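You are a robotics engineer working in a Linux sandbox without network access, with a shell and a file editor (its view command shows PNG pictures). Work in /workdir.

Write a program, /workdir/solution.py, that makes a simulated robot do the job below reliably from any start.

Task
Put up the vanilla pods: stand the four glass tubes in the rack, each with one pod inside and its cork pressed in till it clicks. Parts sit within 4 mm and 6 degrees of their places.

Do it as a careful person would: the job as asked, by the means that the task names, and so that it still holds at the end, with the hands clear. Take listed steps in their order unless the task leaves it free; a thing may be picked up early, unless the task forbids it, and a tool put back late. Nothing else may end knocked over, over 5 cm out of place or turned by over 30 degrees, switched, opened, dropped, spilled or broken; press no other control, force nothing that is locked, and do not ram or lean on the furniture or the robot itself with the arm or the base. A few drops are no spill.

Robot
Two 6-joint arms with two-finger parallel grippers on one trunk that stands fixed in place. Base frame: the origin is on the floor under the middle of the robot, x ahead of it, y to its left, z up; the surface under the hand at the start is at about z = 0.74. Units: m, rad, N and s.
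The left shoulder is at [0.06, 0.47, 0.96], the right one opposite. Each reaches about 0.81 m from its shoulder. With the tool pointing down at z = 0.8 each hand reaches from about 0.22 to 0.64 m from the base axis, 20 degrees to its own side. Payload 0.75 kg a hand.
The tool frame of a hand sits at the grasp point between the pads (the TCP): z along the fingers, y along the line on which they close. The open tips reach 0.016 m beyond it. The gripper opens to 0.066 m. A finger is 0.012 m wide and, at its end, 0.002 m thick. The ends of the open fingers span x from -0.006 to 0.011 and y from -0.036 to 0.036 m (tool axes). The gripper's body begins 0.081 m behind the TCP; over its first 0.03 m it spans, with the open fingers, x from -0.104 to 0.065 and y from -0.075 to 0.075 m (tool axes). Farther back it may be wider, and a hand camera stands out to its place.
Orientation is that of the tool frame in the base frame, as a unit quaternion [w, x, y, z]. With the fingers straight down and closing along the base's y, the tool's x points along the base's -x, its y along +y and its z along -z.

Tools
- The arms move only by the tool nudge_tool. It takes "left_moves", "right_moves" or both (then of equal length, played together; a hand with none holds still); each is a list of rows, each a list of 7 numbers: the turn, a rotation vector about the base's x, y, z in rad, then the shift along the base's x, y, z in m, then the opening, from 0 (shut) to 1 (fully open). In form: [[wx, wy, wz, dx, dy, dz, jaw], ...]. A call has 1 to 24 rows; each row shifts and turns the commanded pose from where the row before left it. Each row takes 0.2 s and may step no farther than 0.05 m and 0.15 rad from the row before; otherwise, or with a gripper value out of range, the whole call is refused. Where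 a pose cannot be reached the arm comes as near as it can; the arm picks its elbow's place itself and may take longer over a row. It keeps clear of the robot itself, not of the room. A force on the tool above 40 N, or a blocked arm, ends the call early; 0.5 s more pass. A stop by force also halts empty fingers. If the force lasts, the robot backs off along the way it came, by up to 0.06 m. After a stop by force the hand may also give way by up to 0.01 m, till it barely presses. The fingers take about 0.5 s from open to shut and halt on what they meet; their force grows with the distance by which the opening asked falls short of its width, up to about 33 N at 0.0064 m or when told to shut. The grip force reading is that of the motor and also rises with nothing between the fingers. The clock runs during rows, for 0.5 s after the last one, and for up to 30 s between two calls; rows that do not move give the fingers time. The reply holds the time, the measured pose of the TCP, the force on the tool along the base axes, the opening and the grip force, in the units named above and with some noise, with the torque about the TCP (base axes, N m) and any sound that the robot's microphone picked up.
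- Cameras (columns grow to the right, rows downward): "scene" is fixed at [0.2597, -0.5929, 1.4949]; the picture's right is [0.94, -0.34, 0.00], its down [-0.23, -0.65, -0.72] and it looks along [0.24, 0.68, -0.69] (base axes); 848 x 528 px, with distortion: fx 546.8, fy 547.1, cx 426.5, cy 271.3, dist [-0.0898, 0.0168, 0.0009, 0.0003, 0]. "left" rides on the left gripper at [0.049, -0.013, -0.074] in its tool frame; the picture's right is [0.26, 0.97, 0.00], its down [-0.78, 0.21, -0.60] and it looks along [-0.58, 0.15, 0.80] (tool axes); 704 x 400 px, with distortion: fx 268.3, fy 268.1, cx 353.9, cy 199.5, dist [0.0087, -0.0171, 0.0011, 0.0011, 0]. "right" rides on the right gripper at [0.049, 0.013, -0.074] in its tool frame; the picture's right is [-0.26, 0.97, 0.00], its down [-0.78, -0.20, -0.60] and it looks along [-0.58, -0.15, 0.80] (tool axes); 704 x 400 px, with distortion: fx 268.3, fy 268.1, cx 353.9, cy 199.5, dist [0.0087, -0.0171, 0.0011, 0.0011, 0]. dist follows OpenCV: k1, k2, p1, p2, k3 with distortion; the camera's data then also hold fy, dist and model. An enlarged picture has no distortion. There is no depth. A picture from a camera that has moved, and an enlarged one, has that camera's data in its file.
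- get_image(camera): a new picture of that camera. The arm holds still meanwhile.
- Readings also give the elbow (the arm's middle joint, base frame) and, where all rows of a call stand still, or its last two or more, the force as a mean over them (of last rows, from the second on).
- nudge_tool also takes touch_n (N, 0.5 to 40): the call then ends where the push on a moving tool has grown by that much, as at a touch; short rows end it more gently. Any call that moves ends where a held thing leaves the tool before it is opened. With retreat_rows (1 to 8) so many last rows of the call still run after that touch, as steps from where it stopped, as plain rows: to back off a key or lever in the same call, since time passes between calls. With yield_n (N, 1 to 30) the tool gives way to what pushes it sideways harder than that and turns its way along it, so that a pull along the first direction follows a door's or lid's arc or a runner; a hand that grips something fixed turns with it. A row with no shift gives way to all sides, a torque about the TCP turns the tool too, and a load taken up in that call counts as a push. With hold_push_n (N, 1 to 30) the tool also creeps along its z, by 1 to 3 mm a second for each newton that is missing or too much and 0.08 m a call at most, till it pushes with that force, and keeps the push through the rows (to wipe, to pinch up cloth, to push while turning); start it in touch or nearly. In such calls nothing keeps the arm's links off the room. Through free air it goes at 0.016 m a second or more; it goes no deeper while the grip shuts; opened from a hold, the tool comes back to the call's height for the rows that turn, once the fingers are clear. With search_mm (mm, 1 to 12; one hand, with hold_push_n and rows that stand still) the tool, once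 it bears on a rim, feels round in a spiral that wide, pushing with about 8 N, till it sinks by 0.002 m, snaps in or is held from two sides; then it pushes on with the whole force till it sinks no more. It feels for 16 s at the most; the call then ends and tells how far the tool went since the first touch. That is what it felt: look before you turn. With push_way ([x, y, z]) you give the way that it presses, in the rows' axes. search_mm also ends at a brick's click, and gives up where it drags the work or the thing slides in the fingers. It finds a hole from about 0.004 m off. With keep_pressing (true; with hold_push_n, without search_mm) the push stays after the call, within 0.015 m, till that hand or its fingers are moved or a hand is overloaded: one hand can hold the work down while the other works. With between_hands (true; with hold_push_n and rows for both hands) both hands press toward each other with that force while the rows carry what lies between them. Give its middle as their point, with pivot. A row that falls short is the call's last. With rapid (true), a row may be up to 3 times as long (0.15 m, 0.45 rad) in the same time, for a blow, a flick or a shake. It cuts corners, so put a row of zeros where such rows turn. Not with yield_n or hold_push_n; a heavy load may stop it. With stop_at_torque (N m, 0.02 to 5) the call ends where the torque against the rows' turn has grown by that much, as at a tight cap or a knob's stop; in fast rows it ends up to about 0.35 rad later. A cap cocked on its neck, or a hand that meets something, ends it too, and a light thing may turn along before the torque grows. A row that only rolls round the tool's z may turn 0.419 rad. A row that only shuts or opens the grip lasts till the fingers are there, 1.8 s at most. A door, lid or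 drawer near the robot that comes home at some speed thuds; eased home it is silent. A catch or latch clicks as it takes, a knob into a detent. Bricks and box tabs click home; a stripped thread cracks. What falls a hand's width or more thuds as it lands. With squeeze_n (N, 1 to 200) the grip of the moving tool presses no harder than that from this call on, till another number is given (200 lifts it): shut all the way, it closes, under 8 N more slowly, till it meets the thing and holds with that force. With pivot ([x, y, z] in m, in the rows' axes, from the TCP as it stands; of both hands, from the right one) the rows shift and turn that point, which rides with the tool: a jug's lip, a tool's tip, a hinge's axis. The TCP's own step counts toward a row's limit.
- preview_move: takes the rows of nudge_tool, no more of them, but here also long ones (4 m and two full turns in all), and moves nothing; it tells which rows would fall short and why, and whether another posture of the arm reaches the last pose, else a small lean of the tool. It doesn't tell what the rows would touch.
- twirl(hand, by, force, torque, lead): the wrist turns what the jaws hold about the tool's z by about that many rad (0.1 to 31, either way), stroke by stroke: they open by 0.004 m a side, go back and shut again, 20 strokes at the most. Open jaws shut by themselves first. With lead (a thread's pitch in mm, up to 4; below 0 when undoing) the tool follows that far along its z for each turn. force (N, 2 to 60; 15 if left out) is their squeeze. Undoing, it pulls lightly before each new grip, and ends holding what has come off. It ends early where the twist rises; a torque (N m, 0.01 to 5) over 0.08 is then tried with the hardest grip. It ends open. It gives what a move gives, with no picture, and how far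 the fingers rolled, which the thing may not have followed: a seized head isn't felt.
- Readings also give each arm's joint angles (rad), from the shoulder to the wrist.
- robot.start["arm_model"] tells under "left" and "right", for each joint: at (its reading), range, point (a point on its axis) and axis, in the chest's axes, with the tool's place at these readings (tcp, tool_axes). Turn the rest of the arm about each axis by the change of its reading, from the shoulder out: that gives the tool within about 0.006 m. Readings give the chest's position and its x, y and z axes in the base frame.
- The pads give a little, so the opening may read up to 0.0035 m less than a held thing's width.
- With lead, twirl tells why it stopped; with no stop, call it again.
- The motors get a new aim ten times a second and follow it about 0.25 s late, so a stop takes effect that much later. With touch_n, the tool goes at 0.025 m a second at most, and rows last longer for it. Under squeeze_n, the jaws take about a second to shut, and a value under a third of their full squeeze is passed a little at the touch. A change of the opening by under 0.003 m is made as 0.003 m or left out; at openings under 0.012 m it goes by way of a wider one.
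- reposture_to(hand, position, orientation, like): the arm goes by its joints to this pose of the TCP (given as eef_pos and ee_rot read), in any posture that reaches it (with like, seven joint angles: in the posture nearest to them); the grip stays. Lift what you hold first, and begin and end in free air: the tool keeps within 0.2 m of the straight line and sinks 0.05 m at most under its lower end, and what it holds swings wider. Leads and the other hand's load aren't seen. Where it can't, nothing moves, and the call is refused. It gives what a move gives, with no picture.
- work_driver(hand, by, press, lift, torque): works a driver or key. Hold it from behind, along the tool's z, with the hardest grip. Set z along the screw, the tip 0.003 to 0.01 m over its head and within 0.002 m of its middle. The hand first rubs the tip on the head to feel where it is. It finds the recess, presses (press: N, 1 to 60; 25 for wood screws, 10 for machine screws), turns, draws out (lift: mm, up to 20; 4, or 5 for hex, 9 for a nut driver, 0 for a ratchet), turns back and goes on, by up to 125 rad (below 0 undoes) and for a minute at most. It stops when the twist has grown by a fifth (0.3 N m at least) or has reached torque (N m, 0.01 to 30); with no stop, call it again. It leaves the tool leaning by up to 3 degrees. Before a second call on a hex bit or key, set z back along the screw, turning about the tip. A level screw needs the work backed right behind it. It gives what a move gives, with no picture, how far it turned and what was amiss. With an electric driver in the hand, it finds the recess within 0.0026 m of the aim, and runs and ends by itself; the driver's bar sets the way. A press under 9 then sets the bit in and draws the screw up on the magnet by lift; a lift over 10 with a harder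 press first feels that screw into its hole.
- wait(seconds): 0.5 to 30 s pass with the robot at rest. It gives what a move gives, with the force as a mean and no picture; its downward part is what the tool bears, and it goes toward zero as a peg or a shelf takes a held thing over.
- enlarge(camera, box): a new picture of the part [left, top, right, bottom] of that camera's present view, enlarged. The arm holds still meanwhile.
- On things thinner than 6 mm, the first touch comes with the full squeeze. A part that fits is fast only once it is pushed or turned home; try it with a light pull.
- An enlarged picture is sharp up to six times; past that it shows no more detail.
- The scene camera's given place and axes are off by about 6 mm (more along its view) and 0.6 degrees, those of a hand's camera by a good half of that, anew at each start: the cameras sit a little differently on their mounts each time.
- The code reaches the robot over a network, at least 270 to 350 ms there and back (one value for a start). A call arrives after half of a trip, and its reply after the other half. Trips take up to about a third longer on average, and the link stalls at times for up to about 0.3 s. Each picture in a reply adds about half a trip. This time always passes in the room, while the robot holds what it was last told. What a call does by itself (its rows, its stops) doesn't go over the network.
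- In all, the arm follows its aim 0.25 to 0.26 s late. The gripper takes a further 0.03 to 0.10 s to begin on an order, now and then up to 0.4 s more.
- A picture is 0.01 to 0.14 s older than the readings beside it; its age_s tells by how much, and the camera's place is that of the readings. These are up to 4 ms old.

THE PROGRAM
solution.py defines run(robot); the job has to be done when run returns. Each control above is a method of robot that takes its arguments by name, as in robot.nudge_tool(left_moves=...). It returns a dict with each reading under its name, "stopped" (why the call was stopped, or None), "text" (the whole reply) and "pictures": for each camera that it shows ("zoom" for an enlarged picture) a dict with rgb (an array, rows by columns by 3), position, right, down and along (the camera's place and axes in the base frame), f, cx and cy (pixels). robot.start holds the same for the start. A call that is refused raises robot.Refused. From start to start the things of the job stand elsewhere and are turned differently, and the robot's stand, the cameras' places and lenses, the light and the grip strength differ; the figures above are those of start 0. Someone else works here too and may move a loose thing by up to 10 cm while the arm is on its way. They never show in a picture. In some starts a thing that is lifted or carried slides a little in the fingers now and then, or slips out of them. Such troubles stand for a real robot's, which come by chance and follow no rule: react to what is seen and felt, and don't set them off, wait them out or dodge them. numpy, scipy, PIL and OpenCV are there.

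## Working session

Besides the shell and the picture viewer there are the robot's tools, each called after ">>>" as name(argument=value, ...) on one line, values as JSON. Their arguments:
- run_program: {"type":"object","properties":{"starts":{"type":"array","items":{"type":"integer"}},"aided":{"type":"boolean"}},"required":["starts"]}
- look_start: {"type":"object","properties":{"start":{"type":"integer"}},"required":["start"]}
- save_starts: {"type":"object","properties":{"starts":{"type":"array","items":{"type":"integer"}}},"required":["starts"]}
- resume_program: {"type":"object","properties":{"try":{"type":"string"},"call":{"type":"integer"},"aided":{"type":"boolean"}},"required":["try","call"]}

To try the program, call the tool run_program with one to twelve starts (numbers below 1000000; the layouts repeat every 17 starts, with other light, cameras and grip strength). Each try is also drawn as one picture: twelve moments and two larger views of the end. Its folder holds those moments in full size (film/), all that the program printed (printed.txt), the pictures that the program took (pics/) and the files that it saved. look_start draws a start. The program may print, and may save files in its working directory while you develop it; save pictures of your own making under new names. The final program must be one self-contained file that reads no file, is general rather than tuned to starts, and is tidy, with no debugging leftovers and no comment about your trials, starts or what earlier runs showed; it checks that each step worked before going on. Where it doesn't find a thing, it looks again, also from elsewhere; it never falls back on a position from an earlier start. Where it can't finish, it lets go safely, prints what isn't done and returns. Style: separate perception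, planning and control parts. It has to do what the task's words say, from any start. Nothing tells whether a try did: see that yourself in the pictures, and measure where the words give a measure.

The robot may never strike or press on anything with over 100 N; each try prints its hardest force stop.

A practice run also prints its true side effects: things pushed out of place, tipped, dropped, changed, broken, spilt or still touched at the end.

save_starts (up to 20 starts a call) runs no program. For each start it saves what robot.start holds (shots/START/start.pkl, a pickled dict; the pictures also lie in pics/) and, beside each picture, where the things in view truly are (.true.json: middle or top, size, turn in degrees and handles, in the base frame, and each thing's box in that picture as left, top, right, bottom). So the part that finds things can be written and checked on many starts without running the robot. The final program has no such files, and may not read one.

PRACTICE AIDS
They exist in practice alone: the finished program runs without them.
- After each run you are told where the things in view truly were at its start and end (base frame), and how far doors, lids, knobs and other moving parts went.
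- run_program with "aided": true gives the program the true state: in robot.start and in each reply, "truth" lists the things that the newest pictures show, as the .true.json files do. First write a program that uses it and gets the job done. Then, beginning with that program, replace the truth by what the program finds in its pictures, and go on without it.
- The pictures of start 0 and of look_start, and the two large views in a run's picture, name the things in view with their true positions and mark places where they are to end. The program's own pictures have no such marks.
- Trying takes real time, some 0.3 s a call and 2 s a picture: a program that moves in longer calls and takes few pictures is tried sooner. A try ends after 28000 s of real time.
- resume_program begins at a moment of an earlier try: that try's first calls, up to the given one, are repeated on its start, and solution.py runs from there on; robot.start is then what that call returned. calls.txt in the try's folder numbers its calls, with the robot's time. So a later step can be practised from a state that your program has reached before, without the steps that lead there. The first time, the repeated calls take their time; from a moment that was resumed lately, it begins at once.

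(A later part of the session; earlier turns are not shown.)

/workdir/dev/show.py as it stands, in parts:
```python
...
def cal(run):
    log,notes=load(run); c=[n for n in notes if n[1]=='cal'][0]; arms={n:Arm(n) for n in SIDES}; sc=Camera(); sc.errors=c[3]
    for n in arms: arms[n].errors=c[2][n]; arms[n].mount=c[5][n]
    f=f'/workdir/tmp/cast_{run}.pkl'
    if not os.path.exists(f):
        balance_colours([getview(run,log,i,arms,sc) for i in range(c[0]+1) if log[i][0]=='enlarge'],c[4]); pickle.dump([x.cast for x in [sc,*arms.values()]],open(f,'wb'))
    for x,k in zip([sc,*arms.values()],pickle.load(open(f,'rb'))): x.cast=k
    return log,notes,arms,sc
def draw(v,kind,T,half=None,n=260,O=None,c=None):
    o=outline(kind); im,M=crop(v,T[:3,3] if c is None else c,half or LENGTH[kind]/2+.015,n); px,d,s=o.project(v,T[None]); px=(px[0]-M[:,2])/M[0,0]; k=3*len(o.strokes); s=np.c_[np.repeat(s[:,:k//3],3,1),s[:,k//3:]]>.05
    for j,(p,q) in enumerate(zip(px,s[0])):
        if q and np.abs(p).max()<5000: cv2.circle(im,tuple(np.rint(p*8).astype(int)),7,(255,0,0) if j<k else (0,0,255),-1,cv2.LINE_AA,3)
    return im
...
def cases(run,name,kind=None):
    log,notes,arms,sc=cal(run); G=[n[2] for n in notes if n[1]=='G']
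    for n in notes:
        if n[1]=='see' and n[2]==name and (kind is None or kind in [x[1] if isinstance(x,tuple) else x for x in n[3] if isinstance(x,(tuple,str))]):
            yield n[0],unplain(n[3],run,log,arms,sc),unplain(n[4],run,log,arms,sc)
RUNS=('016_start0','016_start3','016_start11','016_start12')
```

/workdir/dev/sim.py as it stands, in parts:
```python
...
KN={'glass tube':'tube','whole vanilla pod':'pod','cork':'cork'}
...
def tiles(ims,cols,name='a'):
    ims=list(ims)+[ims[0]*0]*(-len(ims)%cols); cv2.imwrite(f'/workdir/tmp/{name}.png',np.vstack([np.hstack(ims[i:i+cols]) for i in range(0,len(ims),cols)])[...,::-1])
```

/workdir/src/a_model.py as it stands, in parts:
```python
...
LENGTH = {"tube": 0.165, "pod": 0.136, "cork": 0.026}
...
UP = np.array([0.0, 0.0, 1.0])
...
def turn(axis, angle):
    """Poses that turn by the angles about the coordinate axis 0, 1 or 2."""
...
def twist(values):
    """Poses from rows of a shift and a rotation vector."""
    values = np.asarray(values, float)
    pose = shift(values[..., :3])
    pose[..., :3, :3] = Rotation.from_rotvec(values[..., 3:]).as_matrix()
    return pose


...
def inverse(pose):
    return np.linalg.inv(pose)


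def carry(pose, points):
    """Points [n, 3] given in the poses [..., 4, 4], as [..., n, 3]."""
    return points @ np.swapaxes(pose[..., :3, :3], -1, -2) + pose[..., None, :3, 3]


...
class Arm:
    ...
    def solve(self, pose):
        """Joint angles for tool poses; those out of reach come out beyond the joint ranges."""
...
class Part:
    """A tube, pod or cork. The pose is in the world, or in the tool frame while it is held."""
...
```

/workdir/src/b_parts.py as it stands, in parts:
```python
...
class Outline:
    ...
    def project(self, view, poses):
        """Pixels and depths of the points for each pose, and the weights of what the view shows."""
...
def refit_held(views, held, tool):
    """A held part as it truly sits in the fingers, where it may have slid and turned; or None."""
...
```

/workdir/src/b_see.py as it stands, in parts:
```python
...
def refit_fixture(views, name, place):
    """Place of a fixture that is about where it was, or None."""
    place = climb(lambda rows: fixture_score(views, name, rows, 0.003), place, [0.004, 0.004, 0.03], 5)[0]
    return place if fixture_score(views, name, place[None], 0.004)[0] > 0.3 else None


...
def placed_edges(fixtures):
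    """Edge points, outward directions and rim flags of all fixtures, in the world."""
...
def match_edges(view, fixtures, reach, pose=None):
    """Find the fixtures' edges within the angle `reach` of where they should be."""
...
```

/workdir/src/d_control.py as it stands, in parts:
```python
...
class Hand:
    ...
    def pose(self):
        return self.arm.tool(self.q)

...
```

```bash
cd /workdir/dev; for f in sim.py show.py aid.py spy.py rec.py build.sh t32.py t34.py; do echo "#### $f"; cat $f; done; ls /workdir /workdir/runs | head -80
```

```text
#### sim.py
import sys,time,os
sys.path.insert(0,'/workdir/dev')
import truth as TR, pickle
for f in ('a_model','b_see','b_parts','c_plan','d_control','e_job'):
    if os.path.exists(f'/workdir/src/{f}.py'): exec(compile(open(f'/workdir/src/{f}.py').read(),f,'exec'))
np.set_printoptions(precision=4,suppress=True,linewidth=170)
KN={'glass tube':'tube','whole vanilla pod':'pod','cork':'cork'}
def tparts(T):
    out=[]
    for t in T:
        if t['name'] in KN and not any(np.linalg.norm(p.pose[:3,3]-t['centre'])<.003 and p.kind==KN[t['name']] for p in out): out.append(Part(KN[t['name']],axis_pose(t['centre'],TR.axis(t))))
    return out
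def tworld(st):
    B=TR.boards(st); w=World({'tube board':B['tube'],'pod board':B['pod'],'rack':B['rack']}); w.loose=tparts(TR.things(st)); return w
def desc(T): 
    z=T[:3,2]; return 'lean %3.0f head %4.0f xup %4.1f ytilt %3.0f'%(np.degrees(np.arccos(-z[2])),np.degrees(np.arctan2(z[1],z[0])),T[2,0],np.degrees(np.arcsin(T[2,1])))
def mkarm(n):
    a=Arm(n); a.mount=twist(np.array({'left':[48.5,-12.9,-74.1,-544,-419,1264],'right':[48.7,13,-74,-448,-583,1759.5]}[n])/1e3); return a
def load(run):
    d=f'/workdir/runs/{run}'; log,notes=pickle.load(open(d+'/log.pkl','rb')); return log,notes
def picture(run,log,i,name='zoom'):
    import glob
    fs=sorted(glob.glob(f'/workdir/runs/{run}/pics/*_zoom.png')); k=sum(1 for l in log[:i] if l[0]=='enlarge' and not isinstance(l[2],str))
    p=dict(log[i][2]['pictures'][name]); p['rgb']=cv2.imread(fs[k] if name=='zoom' else f'/workdir/runs/{run}/pics/000_{name}.png')[...,::-1]; return p
def j6(r,h): return np.delete(np.array(r[h+'_joint angles']),2)
def getview(run,log,i,arms,scene):
    r=reading(log,i); c=log[i][1]['camera']; bl=[(arms[h],j6(r,h),r[h+'_gripper_width']) for h in SIDES]
    v=View(picture(run,log,i),scene if c=='scene' else arms[c],None if c=='scene' else j6(r,c),bl); v.name=c; v.call=i; v.truth=log[i][2].get('truth'); return v
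def sheet(ims,cols,w,name='a'):
    h=int(w*.6); ims=[cv2.resize(np.ascontiguousarray(i[...,::-1]),(w,h),interpolation=cv2.INTER_AREA) for i in ims]; ims+=[ims[0]*0]*(-len(ims)%cols)
    cv2.imwrite(f'/workdir/tmp/{name}.png',np.vstack([np.hstack(ims[i:i+cols]) for i in range(0,len(ims),cols)]))

def reading(log,i):
    while isinstance(log[i][2],str) or 'left_joint angles' not in log[i][2]: i-=1
    return log[i][2]
def commands(log):
    C={}; out=[]
    for name,kw,r in log:
        if name=='reposture_to' and not isinstance(r,str):
            T=shift(kw['position']); T[:3,:3]=TR.quatR(np.array(kw['orientation'])); C[kw['hand']]=T
        if name=='nudge_tool' and not isinstance(r,str):
            for h in SIDES:
                for row in kw.get(h+'_moves',[]):
                    T=C[h].copy(); T[:3,:3]=Rotation.from_rotvec(row[:3]).as_matrix()@T[:3,:3]; T[:3,3]+=row[3:6]; C[h]=T
        out.append({h:Arm(h).solve(T) for h,T in C.items()})
    return out
def calibrated(run,cal=None):
    log,notes=load(run); arms={n:mkarm(n) for n in SIDES}; sc=Camera()
    ae,sc.errors,F=pickle.load(open(f'/workdir/tmp/cal_{cal or run}.pkl','rb'))
    for n in arms: arms[n].errors=ae[n]
    st=int(run.split('start')[1]); w=tworld(st)
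    A=np.array([w.fixtures[n][:2] for n in F]); B=np.array([F[n][:2] for n in F]); a=A-A.mean(0); b=B-B.mean(0)
    yaw=np.arctan2((a[:,0]*b[:,1]-a[:,1]*b[:,0]).sum(),(a*b).sum()); G=flat_pose(*B.mean(0),yaw)@flat_pose(*-A.mean(0),0)
    for p in w.loose: p.pose=G@p.pose
    w.fixtures=F; w.G=G
    return log,arms,sc,w
def crop(v,c,half,n=140,img=None):
    uv,d=v.project(np.array([c])); k=half*v.focal/d[0]/(n/2); M=np.array([[k,0,uv[0,0]-k*n/2],[0,k,uv[0,1]-k*n/2]])
    return cv2.warpAffine(v.rgb if img is None else img,M,(n,n),flags=cv2.INTER_CUBIC|cv2.WARP_INVERSE_MAP),M
def tiles(ims,cols,name='a'):
    ims=list(ims)+[ims[0]*0]*(-len(ims)%cols); cv2.imwrite(f'/workdir/tmp/{name}.png',np.vstack([np.hstack(ims[i:i+cols]) for i in range(0,len(ims),cols)])[...,::-1])
#### show.py
from sim import *
def cal(run):
    log,notes=load(run); c=[n for n in notes if n[1]=='cal'][0]; arms={n:Arm(n) for n in SIDES}; sc=Camera(); sc.errors=c[3]
    for n in arms: arms[n].errors=c[2][n]; arms[n].mount=c[5][n]
    f=f'/workdir/tmp/cast_{run}.pkl'
    if not os.path.exists(f):
        balance_colours([getview(run,log,i,arms,sc) for i in range(c[0]+1) if log[i][0]=='enlarge'],c[4]); pickle.dump([x.cast for x in [sc,*arms.values()]],open(f,'wb'))
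    for x,k in zip([sc,*arms.values()],pickle.load(open(f,'rb'))): x.cast=k
    return log,notes,arms,sc
def draw(v,kind,T,half=None,n=260,O=None,c=None):
    o=outline(kind); im,M=crop(v,T[:3,3] if c is None else c,half or LENGTH[kind]/2+.015,n); px,d,s=o.project(v,T[None]); px=(px[0]-M[:,2])/M[0,0]; k=3*len(o.strokes); s=np.c_[np.repeat(s[:,:k//3],3,1),s[:,k//3:]]>.05
    for j,(p,q) in enumerate(zip(px,s[0])):
        if q and np.abs(p).max()<5000: cv2.circle(im,tuple(np.rint(p*8).astype(int)),7,(255,0,0) if j<k else (0,0,255),-1,cv2.LINE_AA,3)
    return im
if __name__=='__main__':
    run=sys.argv[1]; log,notes,arms,sc=cal(run); C=commands(log); a,b=int(sys.argv[2]),int(sys.argv[3])
    for i in range(a,min(b,len(log))):
        name,kw,r=log[i]
        if name=='nudge_tool' and not isinstance(r,str):
            h='left' if 'left_moves' in kw else 'right'; q=j6(r,h); T=arms[h].tool(q)
            extra=[l for l in r['text'].split('\n') if not l.startswith(('t:','left','right','chest'))]
            print(i,'%.0f'%r['t'],h[0],len(kw[h+'_moves']),(T[:3,3]*1e3).round(1),'lag',((C[i][h]-q)*1e3).round().astype(int),'F',np.round(r[h+'_ft_force']).astype(int),'w%.1f'%(r[h+'_gripper_width']*1e3),' '.join(extra)[:90])
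        else: print(i,name,kw.get('camera',''))
        for n in notes:
            if n[0]==i and n[1]=='job': print('   >',n[2],n[3])
            if n[0]==i and n[1]=='settle': print('   settle',n[2],(n[4]*1e3).round(1),(n[5]*1e3).round(1),np.degrees(n[6]).round(1))
def unplain(a,run,log,arms,sc):
    if isinstance(a,tuple) and a[0]=='view': return getview(run,log,a[1],arms,sc)
    if isinstance(a,tuple) and a[0]=='part': return Part(a[1],a[2].copy(),a[3])
    if isinstance(a,tuple) and a[0]=='world': return World({k:v.copy() for k,v in a[1].items()},[Part(p[1],p[2].copy(),p[3]) for p in a[2]],[set(s) for s in a[3]],a[4].copy())
    if isinstance(a,list): return [unplain(b,run,log,arms,sc) for b in a]
    return a
def cases(run,name,kind=None):
    log,notes,arms,sc=cal(run); G=[n[2] for n in notes if n[1]=='G']
    for n in notes:
        if n[1]=='see' and n[2]==name and (kind is None or kind in [x[1] if isinstance(x,tuple) else x for x in n[3] if isinstance(x,(tuple,str))]):
            yield n[0],unplain(n[3],run,log,arms,sc),unplain(n[4],run,log,arms,sc)
RUNS=('016_start0','016_start3','016_start11','016_start12')
#### aid.py


# ---- dev: perception replaced by truth
KN={'glass tube':'tube','whole vanilla pod':'pod','cork':'cork'}
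def t_axis(t): return Rotation.from_euler('ZX',[t['yaw'],t['tilt']],degrees=True).as_matrix()[:,2]
G=np.eye(4)
def t_all(views):
    out=[]
    for v in views[::-1]:
        for t in v.truth or []:
            if not any(o['name']==t['name'] and np.linalg.norm(np.subtract(o['centre'],t['centre']))<.004 for o in out): out.append(t)
    return out
def t_parts(views): return [Part(KN[t['name']],G@axis_pose(t['centre'],t_axis(t) if t['tilt']>12 else UP)) for t in t_all(views) if t['name'] in KN]
_calibrate=calibrate
def calibrate(views,fixtures):
    global G
    ok=_calibrate(views,fixtures); T={t['name']:t for t in t_all(views)}; print(list(T))
    names={'rack':'tube rack','tube board':'tube board','pod board':[n for n in T if n not in KN and 'pod' in n][0]}
    A=np.array([T[names[n]]['centre'][:2] for n in fixtures]); B=np.array([fixtures[n][:2] for n in fixtures]); a=A-A.mean(0); b=B-B.mean(0)
    yaw=np.arctan2((a[:,0]*b[:,1]-a[:,1]*b[:,0]).sum(),(a*b).sum()); G=flat_pose(*B.mean(0),yaw)@flat_pose(*-A.mean(0),0)
    print('G',G[:2,3].round(4),round(yaw,4),'resid',((carry(G,np.c_[A,0*A[:,0]])[:,:2]-B)*1e3).round(1).tolist()); REC.note('G',G); return ok
def near(views,part,r):
    P=[p for p in t_parts(views) if p.kind==part.kind and distance(p.pose,part.pose)<r]
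    if not P: return None
    p=min(P,key=lambda p:distance(p.pose,part.pose)); a,b=part.pose[:3,2],p.pose[:3,2]; c=np.cross(a,b)
    T=twist(np.r_[0,0,0,unit(c)*np.arctan2(np.linalg.norm(c),a@b)])@part.pose; T[:3,3]=p.pose[:3,3]; return Part(part.kind,T)
def find_world(views,old):
    w=World(dict(old.fixtures)); t=[t for t in t_all(views) if t['name']=='tube rack'][0]; r=np.r_[carry(G,np.array([t['centre']]))[0,:2],np.radians(t['yaw'])]; r=refit_fixture(views,'rack',r); r[2]=(r[2]-RACK_GOAL[2]+np.pi/2)%np.pi-np.pi/2+RACK_GOAL[2]; w.fixtures['rack']=r
    for p in t_parts(views):
        h=[k for k in range(4) if distance(w.seat(p.kind,k),p.pose)<.012]
        if h: w.filled[h[0]].add(p.kind)
        else: w.loose.append(p)
    for k in range(4):
        if 'pod' in old.filled[k]: w.filled[k].add('pod')
    return w
def refit_part(views,part,world):
    p=near(views,part,.02)
    if p and part.pose[2,2]>.97: p.pose[:3,:3]=part.pose[:3,:3]
    return p
def refit_place(views,world,hole):
    r=refit_fixture(views[:1],'rack',world.fixtures['rack'])
    if r is not None: world.fixtures['rack']=r
    t=near(views,Part('tube',world.seat('tube',hole)),.01)
    if t and 'tube' in world.filled[hole]: world.leans[hole]=(t.pose[:3,3]-world.seat('tube',hole)[:3,3])*[1,1,0]
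def refit_held(views,part,tool):
    p=near(views,part,.04)
    if p: p.pose[:3,:3]=part.pose[:3,:3]
    return p
def is_in_place(views,world,kind,hole):
    p=near(views,Part(kind,world.seat(kind,hole)),.03)
    print('placed',kind,hole,p and ((p.pose[:3,3]-world.seat(kind,hole)[:3,3])*1e3).round(1),p and np.degrees(np.arccos(p.pose[2,2])).round(1)); return True
#### spy.py


# ---- dev: notes on every perception call and job step
import copy
_look=Rig.look
def look(self,name,points=None):
    v=_look(self,name,points)
    if v is not None: v.truth=self.readings.get('truth'); v.call=len(REC.log)-1; v.name=name
    return v
Rig.look=look
def plain(a):
    if isinstance(a,View): return ('view',a.call)
    if isinstance(a,Part): return ('part',a.kind,a.pose.copy(),a.score)
    if isinstance(a,World): return ('world',copy.deepcopy(a.fixtures),[plain(p) for p in a.loose],copy.deepcopy(a.filled),a.leans.copy())
    if isinstance(a,Hand): return a.name
    if isinstance(a,(list,tuple)): return [plain(b) for b in a]
    if callable(a): return None
    return copy.deepcopy(a)
def spied(name,f):
    def g(*a,**k):
        before=plain(a); r=f(*a,**k); REC.note('see',name,before,plain(r)); return r
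    return g
for _n in ('find_world','refit_part','refit_place','refit_held','is_in_place'): globals()[_n]=spied(_n,globals()[_n])
def stepped(name,f):
    def g(self,*a,**k):
        REC.note('job',name,[x.name if isinstance(x,Hand) else x for x in a if isinstance(x,(Hand,int,str))],time.process_time())
        if name in('choose','draw_rack','survey'): REC.note('state',name,plain(self.world))
        r=f(self,*a,**k)
        if name=='calibrate': REC.note('cal',{h.name:h.arm.errors.copy() for h in self.hands},self.rig.scene.errors.copy(),copy.deepcopy(self.world.fixtures),{h.name:h.arm.mount for h in self.hands})
        if name in('survey','put_in'): REC.save()
        return r
    return g
for _n in ('calibrate','survey','draw_rack','choose','fetch','lay_down','aim','lower','press','let_go','put_in'):
    if hasattr(Job,_n): setattr(Job,_n,stepped(_n,getattr(Job,_n)))
_settle=Hand.settle
def settle(self,pose,point=np.zeros(3),tolerance=.001):
    n=len(REC.log); e0=(carry(self.pose,point[None])-carry(pose,point[None]))[0]; _settle(self,pose,point,tolerance)
    REC.note('settle',len(REC.log)-n,tolerance,e0,(carry(self.pose,point[None])-carry(pose,point[None]))[0],turn_between(pose,self.pose))
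Hand.settle=settle
#### rec.py


# ---- dev harness
import pickle,time,traceback
class Recorder:
    def __init__(s,robot): s._r=robot; s.start=robot.start; s.Refused=robot.Refused; s.log=[('start',{},s.strip(robot.start))]; s.notes=[]
    def strip(s,r):
        r=dict(r)
        if 'pictures' in r: r['pictures']={k:{**{a:b for a,b in p.items() if a!='rgb'},'shape':p['rgb'].shape} for k,p in r['pictures'].items()}
        return r
    def __getattr__(s,name):
        def f(**kw):
            try: r=getattr(s._r,name)(**kw)
            except s.Refused as e: s.log.append((name,kw,str(e))); raise
            s.log.append((name,kw,s.strip(r))); return r
        return f
    def note(s,*a): s.notes.append((len(s.log)-1,)+a)
    def save(s): pickle.dump((s.log,s.notes),open('log.pkl','wb'))
_run=run
def run(robot):
    global REC
    REC=Recorder(robot)
    try: _run(REC)
    except Exception: traceback.print_exc()
    REC.save()
#### build.sh
#!/bin/bash
cd /workdir/src; cat a_model.py b_see.py b_parts.py c_plan.py d_control.py $(ls e_job.py 2>/dev/null) > ../solution.py
for f in "$@"; do cat ../dev/$f.py >> ../solution.py; done
python -c "import ast;ast.parse(open('../solution.py').read())"; wc -l ../solution.py
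#### t32.py
from show import *
AREA=np.array([[.19,-.55],[.73,.66]])
kind=sys.argv[1]; ims=[]
for run in RUNS:
  for k,(call,a,w) in enumerate(cases(run,'find_world')):
    if k not in (0,2): continue
    for v in a[0]: v.hide_behind(fixture_solids('rack',w.fixtures['rack'])[1])
    for v in a[0]:
        for b in LEAFLET+[block(w.seat('tube',h),(-.013,-.013,-.08),(.013,.013,.098)) for h in range(4) if w.filled[h]]: v.hide_behind(b)
    t=time.time(); F=find_loose(a[0],kind,w.fixtures,AREA); T=[p for p in w.loose if p.kind==kind]; print(run,call,len(T),'%.1fs'%(time.time()-t))
    for p in F[:len(T)+2]:
        q=min(T,key=lambda q:distance(p.pose,q.pose)) if T else p; ok=distance(p.pose,q.pose)<.02 and q is not p
        print('   %.2f'%p.score,*(( ((p.pose-q.pose)[:3,3]*1e3).round(1),'ang %.0f tilt %.0f/%.0f'%tuple(np.degrees(np.arccos(np.clip([p.pose[:3,2]@q.pose[:3,2],p.pose[2,2],q.pose[2,2]],-1,1))))) if ok else ('FALSE',p.pose[:3,3].round(3))))
        ims.append(draw(views_of(a[0],p.pose)[0],kind,p.pose,n=180))
tiles(ims,10,kind)
#### t34.py
from show import *
kind=sys.argv[1]; ims=[]
for run in RUNS:
  for k,(call,a,r) in enumerate(cases(run,'refit_part',kind)):
    if r is None: continue
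    views,part,w=a; t=time.time()
    for v in views: v.hide_behind(fixture_solids('rack',w.fixtures['rack'])[1])
    out=[]
    for off in ((0,0,0),(.003,.007,-.009),(-.008,.002,.012)):
        p=refit_loose(views,Part(kind,shift(off)@r.pose@(turn(0,np.pi) if off[2]>0 else np.eye(4))),w.fixtures)
        out.append('None' if p is None else '%.2f %s %3.0f'%(p.score,((p.pose-r.pose)[:3,3]*1e3).round(1),np.degrees(np.arccos(min(1,p.pose[:3,2]@r.pose[:3,2])))))
    print(run[4:],call,*[o.ljust(28) for o in out],'%.1fs'%((time.time()-t)/3))
    if p: ims.append(draw(views[-1],kind,p.pose,n=260))
tiles(ims,7,kind)
/workdir:
dev
pics
runs
shots
solution.py
src
start0
tmp

/workdir/runs:
002_start1
003_start12
004_start12
005_start12
005_start3
005_start6
005_start9
006_start13
006_start6
007_start1
007_start15
007_start6
009_start1
010_start0
010_start1004
010_start11
010_start12
010_start14
010_start2
010_start4
010_start7
010_start8
010_start9
011_start12
011_start7
012_start0
012_start9
013_start9
014_start9
015_start9
016_start0
016_start11
016_start12
016_start3
```

```bash
cd /workdir; ls runs/016_start0 runs/016_start0/film; cat runs/016_start0/printed.txt | tail -30; python -c "
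import cv2;print(cv2.imread('runs/016_start0/film.png').shape)"
```

```text
runs/016_start0:
calls.txt
film
film.png
log.pkl
pics
printed.txt
solution.py

runs/016_start0/film:
00_0s.png
01_16s.png
02_41s.png
03_60s.png
04_83s.png
05_102s.png
06_128s.png
07_154s.png
08_182s.png
09_216s.png
10_258s.png
11_299s.png
['tube rack', 'glass tube', 'whole vanilla pod', 'cork', 'pod board', 'tube board', 'vanilla leaflet']
G [ 0.0004 -0.0002] -0.0001 resid [[-0.0, -0.2], [-0.0, 0.0], [0.0, 0.2]]
125 the tube did not enter
(1000, 1280, 3)
```

View /workdir/runs/016_start0/film.png

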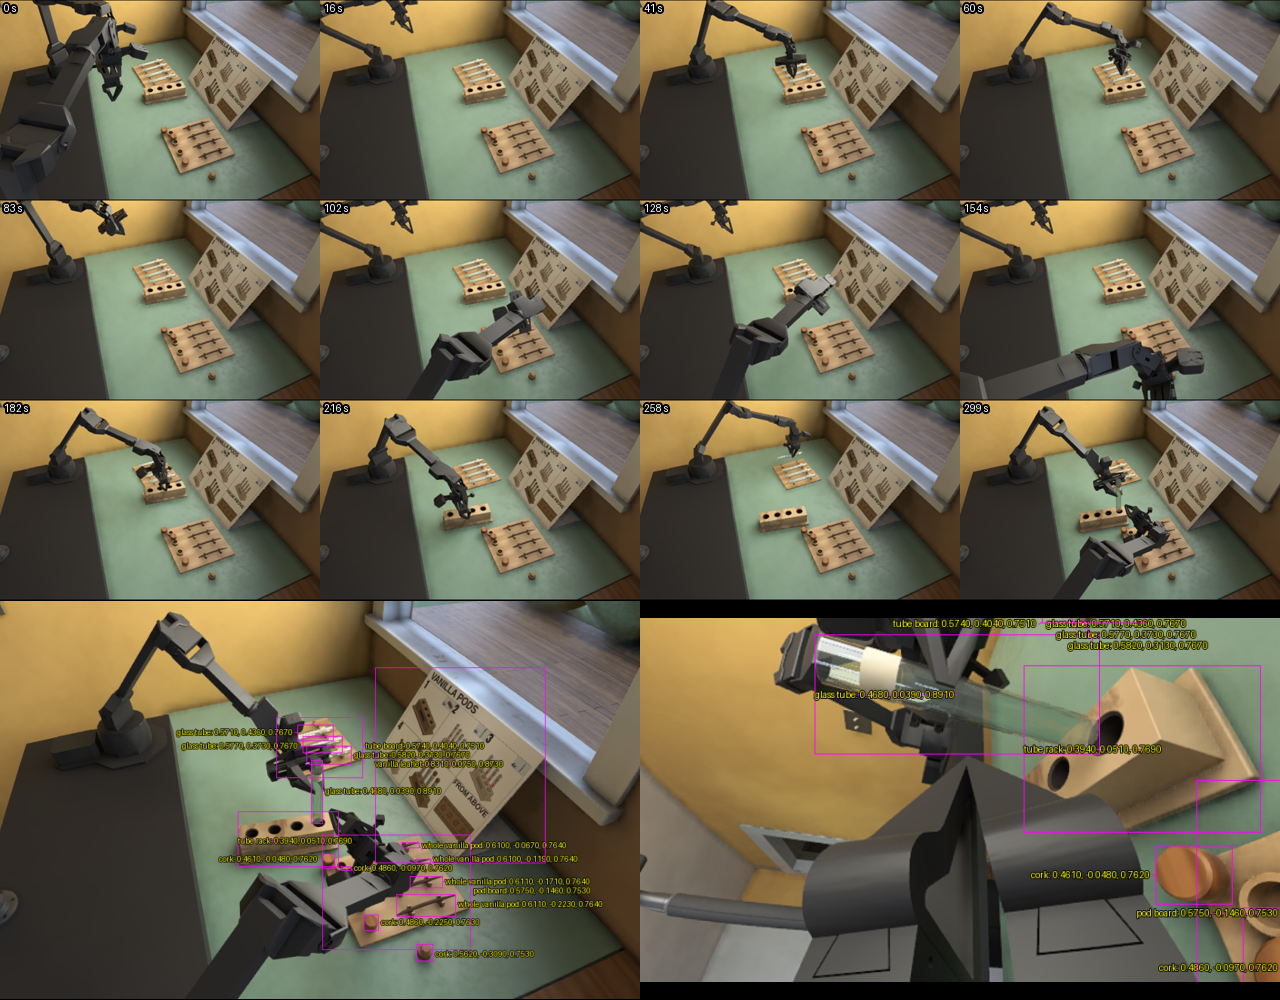

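View /workdir/start0/pics/000_scene.png

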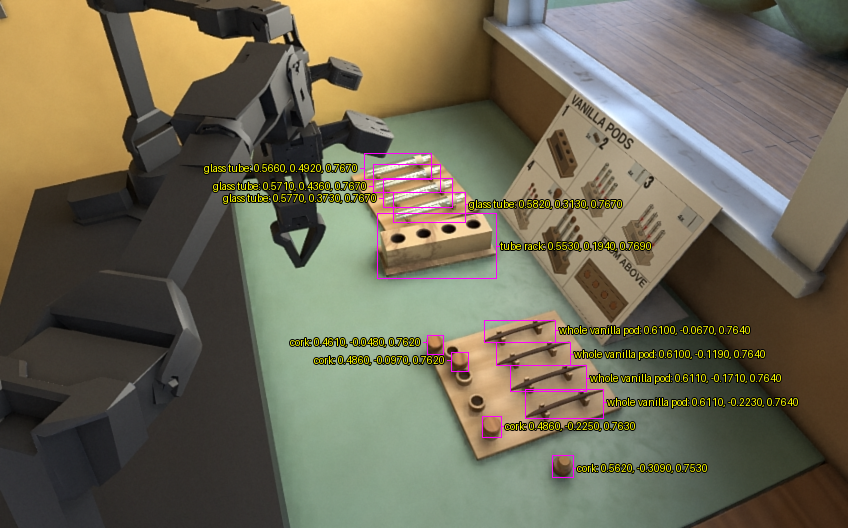

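```bash
cd /workdir/dev; cat truth.py; cat > t35.py <<'E'
from show import *
kind=sys.argv[1]; ims=[]
def taxis(t): return Rotation.from_euler('ZX',[t['yaw'],t['tilt']],degrees=True).as_matrix()[:,2]
for run in RUNS:
  log,notes,arms,sc=cal(run); G=[n[2] for n in notes if n[1]=='G'][0]
  for k,(call,a,r) in enumerate(cases(run,'refit_held',kind)):
    if r is None: continue
    views,part,tool=a; t=time.time()
    T=[x for v in views for x in v.truth or [] if KN.get(x['name'])==kind and np.linalg.norm(carry(G,np.array([x['centre']]))[0]-r.pose[:3,3])<.003][0]
    out=[]
    for off in (0,1):
        held=Part(kind,inverse(tool)@part.pose@(twist([.002,.001,.004,0,0,0]) if off else np.eye(4)))
        if off: held.pose=turn(1,.1)@held.pose
        p=refit_held(views,held,tool)
        if p is None: out.append('None'); continue
        W=tool@p.pose
        out.append('%.2f %s tilt %.1f'%(p.score,((W-r.pose)[:3,3]*1e3).round(1),np.degrees(np.arccos(W[2,2]))))
    print(run[4:],call,len(views),'belief',((part.pose-r.pose)[:3,3]*1e3).round(1),'%.1f'%np.degrees(np.arccos(part.pose[2,2])),'true tilt',T['tilt'],*[o.ljust(34) for o in out],'%.1fs'%((time.time()-t)/2))
    if p: ims+=[draw(v,kind,W,n=220) for v in views]
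tiles(ims[:45],9,kind)
E
python t35.py tube
```

```text
from util import *; from kin import *
import glob
def things(st):
    T={}
    for s in glob.glob('/workdir/shots/*'):
        if int(s.split('/')[-1])%17!=st%17: continue
        for c in ('scene','left','right'):
            for t in json.load(open(f'{s}/pics/000_{c}.true.json'))['things']: T[(t['name'],tuple(t['centre']))]=t
    return list(T.values())
def axis(t): return Rot.from_euler('ZX',[t['yaw'],t['tilt']],degrees=True).as_matrix()[:,2]
def boards(st):
    T=things(st); pods=np.array([t['centre'] for t in T if 'pod' in t['name'] and 'board' not in t['name']]); tubes=np.array([t['centre'] for t in T if t['name']=='glass tube'])
    def row(P):
        P=P[np.argsort(P[:,1])]; d=P[-1]-P[0]; return P.mean(0),np.arctan2(-d[0],d[1])
    pc,pa=row(pods); tc,ta=row(tubes); r=[t for t in T if t['name']=='tube rack'][0]
    return dict(pod=np.r_[(pc+rz(pa)@[-0.035,-0.001,0])[:2],pa],tube=np.r_[(tc+rz(ta)@[0,0.001,0])[:2],ta],rack=np.r_[r['centre'][:2],np.radians(r['yaw'])])
if __name__=='__main__':
    ims=[]
    for st in range(17):
        im=np.full((420,260,3),255,np.uint8); f=lambda p:(int((p[0]-.15)*370),int((.62-p[1])*370)); B=boards(st)
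        for k,(a,b) in dict(pod=(.125,.11),tube=(.11,.125),rack=(.115,.045)).items():
            w=B[k]; cv2.polylines(im,[np.array([f(rz(w[2])@[i*a,j*b,0]+[w[0],w[1],0]) for i,j in((1,1),(-1,1),(-1,-1),(1,-1))])],True,(0,0,0))
        for t in things(st):
            c=np.array(t['centre'])
            if t['name']=='cork': cv2.circle(im,f(c),5,{0:(0,150,0),1:(255,0,0),2:(0,0,255)}[int(round(t['tilt']/90))],-1); print(st,t['centre'],t['yaw'],t['tilt'],end=' | ')
            elif t['name']!='tube rack' and t['size'][2]>.1 and t['size'][0]<.03: cv2.line(im,f(c-axis(t)*t['size'][2]/2),f(c+axis(t)*t['size'][2]/2),(90,90,90),2)
        print('rack',B['rack'][:2],round(np.degrees(B['rack'][2])%180))
        cv2.circle(im,f([.06,.47]),int(.6*370),(200,200,200)); cv2.circle(im,f([.06,-.47]),int(.6*370),(200,200,200)); cv2.drawMarker(im,f([.385,.03]),(0,0,255),0,8)
        cv2.putText(im,str(st),(5,25),0,.8,0,2); im[:,-1]=0; im[-1]=0; ims.append(im)
    ims.append(im*0); cv2.imwrite('../tmp/a.png',np.vstack([np.hstack(ims[i:i+6]) for i in (0,6,12)]))
start0 115 3 belief [-0.1 -1.6 -2.5] 0.8 true tilt 0 0.38 [-0.7  0.6 -1.2] tilt 0.3     0.38 [-0.7  0.6 -1.2] tilt 0.4     0.9s
start3 148 3 belief [-0.6  1.4 -0.9] 0.4 true tilt 0 0.38 [-0.6  0.6  0.6] tilt 0.5     0.37 [-0.6  0.6  0.6] tilt 0.5     0.6s
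start3 179 3 belief [-0.2  0.9 -3. ] 0.2 true tilt 0 0.43 [-1.1  0.2  0.1] tilt 0.5     0.43 [-1.   0.2  0.1] tilt 0.4     0.6s
start3 208 3 belief [-0.2  1.9 -1.5] 0.3 true tilt 0 0.44 [-0.9  1.  -0.3] tilt 0.2     0.44 [-1.   1.1 -0.3] tilt 0.2     0.6s
start3 238 3 belief [ 0.3  1.8 -1.1] 0.3 true tilt 0 0.41 [-0.2  2.4 -0.1] tilt 1.7     0.42 [-0.2  2.4 -0.1] tilt 1.7     0.5s
start3 243 3 belief [-0.3 -0.2 -0.4] 0.6 true tilt 1 0.44 [-0.4  2.2 -0.2] tilt 1.7     0.44 [-0.4  2.2 -0.2] tilt 1.6     0.5s
start11 115 3 belief [-0.7  0.7 -0.7] 0.3 true tilt 1 0.37 [ 1.6 -0.4  1. ] tilt 0.8     0.36 [ 1.7 -0.2  1. ] tilt 0.7     0.5s
start11 144 3 belief [-1.   2.   1.1] 0.6 true tilt 0 0.33 [ 0.6 -0.   1.1] tilt 0.8     0.33 [0.6 0.1 1. ] tilt 0.8        0.4s
start11 150 3 belief [-0.8 -0.2 -1. ] 0.3 true tilt 1 0.31 [ 0.1 -0.4  1.2] tilt 1.0     0.30 [ 0.1 -0.4  1.2] tilt 1.1     0.5s
start11 175 3 belief [-0.5  0.4 -0.6] 0.4 true tilt 0 0.31 [ 0.5 -0.1  1.8] tilt 0.5     0.32 [ 1.2 -0.3  1.6] tilt 0.7     0.4s
start11 207 3 belief [-0.1  2.  -1.5] 0.6 true tilt 0 0.31 [0.5 0.7 2.3] tilt 1.8        0.31 [0.5 0.7 2.3] tilt 1.9        0.5s
start12 118 3 belief [-2.9  1.1 -1.3] 0.3 true tilt 1 0.26 [-1.  -1.6 -0.7] tilt 2.5     0.26 [-0.9 -1.9 -0.6] tilt 2.7     0.5s
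start12 153 3 belief [-1.4 -0.8 -1.1] 0.4 true tilt 0 0.24 [-0.2 -0.9 -0. ] tilt 2.1     0.24 [-0.5 -0.7  0. ] tilt 1.8     0.5s
start12 178 3 belief [-1.2  1.1 -2.4] 0.4 true tilt 1 0.25 [-0.1  1.8  0.5] tilt 0.1     0.25 [-0.1  1.8  0.6] tilt 0.1     0.5s
start12 203 3 belief [-2.3 -0.7 -3.6] 0.5 true tilt 1 0.27 [-0.5  0.8  0.3] tilt 0.8     0.27 [-0.5  1.1  0.4] tilt 1.0     0.5s
start12 208 3 belief [0.2 0.6 0.6] 0.5 true tilt 1 0.25 [-0.4  2.2  1.5] tilt 1.4     0.25 [-0.4  2.3  1.4] tilt 1.5     0.5s
```

View /workdir/tmp/tube.png

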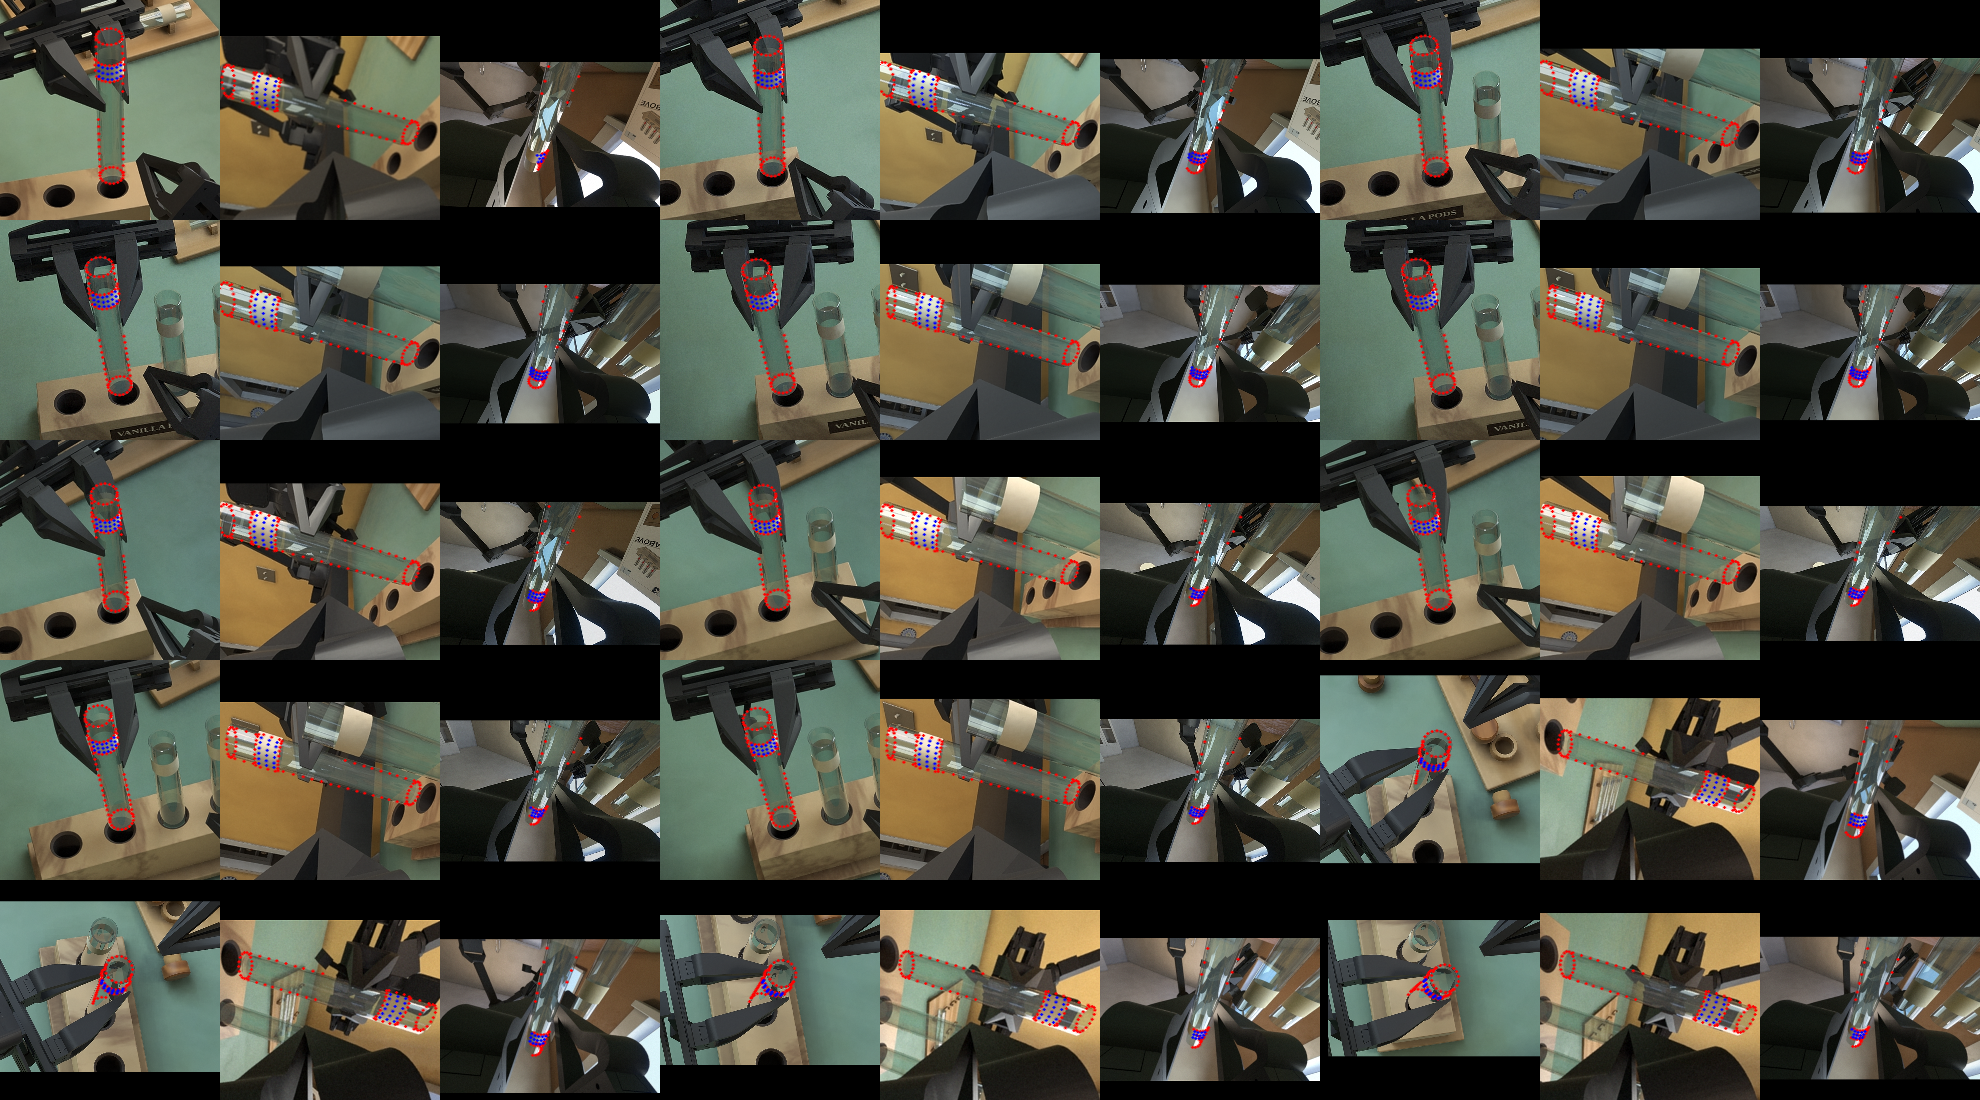

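```bash
cd /workdir/dev; cat > t36.py <<'E'
from show import *
kind=sys.argv[1]; ims=[]
def register(view, fixtures):
    points = placed_edges(fixtures)[0]
    spread = np.array([0.0015] * 3 + [0.003] * 3)
    start, error = view.pose, np.zeros(6)
    for reach, softness in ((0.02, 2.0), (0.012, 1.0), (0.006, 0.7)):
        indices, pixels, normals = match_edges(view, fixtures, reach)
        if len(indices) < 10: return None
        misses = np.array([((view.project(points[indices], start @ twist(error + step))[0] - pixels) * normals).sum(1)
                           for step in 1e-5 * np.eye(7, 6, -1)]) / max(1.0, view.focal / 1000)
        slopes = 1e5 * (misses[1:] - misses[0])
        weighted = slopes / (1 + (misses[0] / softness) ** 2) / max(1.0, softness ** 2)
        error -= np.linalg.solve(weighted @ slopes.T + np.diag(spread ** -2), weighted @ misses[0] + error / spread ** 2)
        view.pose = start @ twist(error)
    return len(indices),np.median(abs(misses[0])),start
for run in RUNS:
  log,notes,arms,sc=cal(run); G=[n[2] for n in notes if n[1]=='G'][0]
  W={c:a[1] for c,a,r in cases(run,'refit_place')}
  for k,(call,a,r) in enumerate(cases(run,'refit_held',kind)):
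    if r is None: continue
    views,part,tool=a; w=W[call]; held=Part(kind,inverse(tool)@part.pose)
    T=[x for v in views for x in v.truth or [] if x['name']=='tube rack'][0]; rk=w.fixtures['rack'].copy(); rk[:2]=carry(G,np.array([T['centre']]))[0,:2]
    rk[2]=refit_fixture(views[:2],'rack',rk)[2]
    foot=-LENGTH[kind]/2*UP[None]; f0=carry(r.pose,foot)[0]
    def res(vs):
        p=refit_held(vs,held,tool)
        if p is None: return 'None'.ljust(28)
        W=tool@p.pose; return ('%.2f %s %.1f'%(p.score,((carry(W,foot)[0]-f0)*1e3).round(1),np.degrees(np.arccos(min(1,W[:3,2]@part.pose[:3,2]))))).ljust(28)
    out=[res(views),res(views[:2])]; reg=[]
    for v in views:
        g=register(v,{'rack':rk})
        reg.append('-' if g is None else '%d %.2f %.1fmm'%(g[0],g[1],1e3*np.linalg.norm((carry(v.pose@inverse(g[2]),f0[None])[0]-f0))))
    out+=[res(views),res(views[:2])]
    print(run[9:],call,*out,'|'.join(reg))
E
python t36.py tube; python t36.py pod; python t36.py cork
```

```text
0 115 0.38 [-0.1  0.1 -1.2] 0.6    0.37 [ 0.2  0.2 -1.3] 0.6    0.38 [ 1.1  0.  -1. ] 0.6    0.37 [ 1. -0. -1.] 0.6       58 0.21 1.1mm|27 0.25 1.2mm|-
3 148 0.38 [-0.   0.3  0.6] 0.4    0.43 [-0.2 -0.2  0.6] 0.5    0.37 [-0.3 -0.4  0.7] 0.7    0.44 [0.2 0.5 0.8] 0.5       59 0.20 0.8mm|27 0.25 0.7mm|-
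3 179 0.43 [-1.3 -0.6  0.1] 0.6    0.46 [-1.  -0.6  0.2] 0.6    0.42 [-1.   0.1  0.4] 0.4    0.47 [-0.7 -0.2  0.6] 0.6    47 0.40 0.8mm|39 0.25 1.1mm|-
3 208 0.44 [-1.3  1.  -0.3] 0.3    0.49 [-1.3  1.  -0.3] 0.2    0.44 [-1.2  0.9 -0. ] 0.2    0.49 [-0.8  0.6  0. ] 0.3    35 0.40 0.6mm|35 0.27 0.8mm|-
3 238 0.41 [-0.6  4.3 -0. ] 1.4    0.51 [-0.7  4.4 -0. ] 1.2    0.43 [-0.3  2.6  0.4] 0.8    0.50 [-0.2  2.8  0.4] 0.7    47 0.40 0.9mm|33 0.39 1.0mm|-
3 243 0.44 [-0.5  3.7 -0.2] 1.0    0.52 [-0.5  3.7 -0.2] 0.9    0.45 [-0.5  2.5 -0.1] 0.6    0.53 [ 0.2  2.1 -0.1] 0.6    47 0.20 1.1mm|32 0.39 1.3mm|-
11 115 0.37 [ 2.9 -0.5  1. ] 0.9    0.37 [ 2.9 -0.1  1. ] 0.6    0.37 [2.3 0.7 0.5] 0.7       0.37 [2.1 0.6 0.6] 0.6       51 0.30 0.9mm|36 0.50 0.9mm|-
11 144 0.33 [1.5 0.3 1.1] 0.6       0.36 [1.4 0.5 1.1] 0.5       0.39 [ 0.2  0.2 -0.6] 0.5    0.39 [ 0.2  0.2 -0.6] 0.5    49 0.30 0.9mm|50 0.25 2.6mm|-
11 150 0.31 [ 1.2 -0.1  1.2] 0.7    0.33 [ 0.8 -0.   1.3] 0.4    0.37 [-0.  -0.5 -0.5] 0.6    0.38 [-0.1 -0.2 -0.5] 0.5    48 0.30 0.9mm|53 0.25 2.4mm|-
11 175 0.31 [1.  0.7 1.8] 0.7       0.38 [2.5 0.1 1.6] 0.7       0.42 [ 1.2 -0.7  0.6] 0.8    0.41 [ 1.1 -0.7  0.7] 0.7    48 0.44 1.1mm|39 0.36 1.4mm|-
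11 207 0.31 [1.5 2.5 2.3] 1.5       0.36 [1.4 2.8 2.3] 1.1       0.39 [1.5 1.4 0.1] 0.8       0.42 [0.8 2.2 0.2] 0.7       42 0.22 1.0mm|32 0.42 2.6mm|-
12 118 0.26 [-1.9 -5.6 -0.6] 2.8    0.25 [-1.8 -5.8 -0.6] 2.9    0.23 [-1.7 -8.5 -1.2] 3.1    0.25 [-2.  -8.1 -1.2] 3.0    12 0.40 2.3mm|-|-
12 153 0.24 [-0.2 -4.3  0. ] 2.3    0.24 [-0.3 -4.3  0.1] 2.3    0.28 [ 0.1 -4.8 -0.6] 2.1    0.28 [ 0.1 -4.9 -0.6] 2.1    19 0.79 1.3mm|31 0.50 1.0mm|-
12 178 0.25 [0.1 2.2 0.5] 0.3       0.24 [-2.2 -4.9  0.2] 2.9    0.25 [ 0.9  0.9 -0.5] 0.3    0.25 [ 0.4  1.4 -0.5] 0.6    20 0.20 1.5mm|46 0.25 1.0mm|-
12 203 0.27 [-0.3  1.3  0.3] 0.4    0.27 [-0.6  1.9  0.3] 0.6    0.22 [ 0.2  2.  -0.3] 0.4    0.23 [ 0.7  1.5 -0.1] 0.4    -|49 0.50 1.4mm|-
12 208 0.25 [0.4 4.1 1.5] 1.4       0.24 [0.4 4.1 1.5] 1.4       0.26 [-0.6 -1.1 -0.5] 0.3    0.27 [-0.8 -1.2 -0.3] 0.5    10 0.30 1.0mm|51 0.25 1.4mm|-
3 273 0.33 [-0.1  0.4  0.2] 0.3    0.23 [-1.1  1.1  7.4] 0.4    0.35 [-0.6  3.3  0.3] 0.8    0.37 [ 1.3  1.3 -1.4] 1.4    34 0.40 0.6mm|17 0.50 1.9mm|-
3 306 0.41 [ 0.7  0.  -0.8] 0.5    0.63 [-0.4  1.1  0. ] 0.4    0.62 [ 0.6  1.  -0.1] 0.2    0.62 [0.2 1.5 0.3] 0.5       36 0.60 1.3mm|10 0.38 0.7mm|-
3 346 0.48 [-1.6  1.3  0.3] 0.1    0.60 [-1.   0.7  0.3] 0.4    0.49 [-1.5  2.1  0.6] 0.2    0.58 [-0.7  1.3 -0.4] 0.8    35 0.40 1.0mm|32 0.50 1.0mm|-
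3 380 0.40 [-1.7 -0.1  0.9] 1.6    0.48 [-1.2  0.7  0.5] 0.2    0.40 [-1.7  0.3  0.5] 1.1    0.42 [-0.9  0.1  0.2] 0.5    34 0.40 0.9mm|-|-
11 243 0.50 [ 0.9 -1.2 -0.2] 2.9    0.52 [ 0.5 -2.  -1. ] 2.8    0.50 [1.7 1.8 2.6] 1.8       0.56 [1.2 0.6 1. ] 1.0       28 0.30 0.8mm|23 0.50 0.7mm|-Traceback (most recent call last):
  File "/workdir/dev/t36.py", line 24, in <module>
    rk[2]=refit_fixture(views[:2],'rack',rk)[2]
          ~~~~~~~~~~~~~~~~~~~~~~~~~~~~~~~~~~^^^
TypeError: 'NoneType' object is not subscriptable
Traceback (most recent call last):
  File "/workdir/dev/t36.py", line 24, in <module>
    rk[2]=refit_fixture(views[:2],'rack',rk)[2]
          ~~~~~~~~~~~~~~~~~~~~~~~~~~~~~~~~~~^^^
TypeError: 'NoneType' object is not subscriptable
```

```bash
cd /workdir/dev; cat > t37.py <<'E'
from show import *
ims=[]
for run,cl in (('016_start3',238),('016_start11',207),('016_start12',153)):
  for k,(call,a,r) in enumerate(cases(run,'refit_held','tube')):
    if call!=cl: continue
    views,part,tool=a; held=Part('tube',inverse(tool)@part.pose); p=refit_held(views[:2],held,tool); W=tool@p.pose
    for v in views[:2]:
        for z in (-.06,.045):
            c=carry(W,z*UP[None])[0]; ims.append(draw(v,'tube',W,half=.04,n=400,c=c))
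tiles(ims,4)
E
python t37.py
```

```text
(no output)
```

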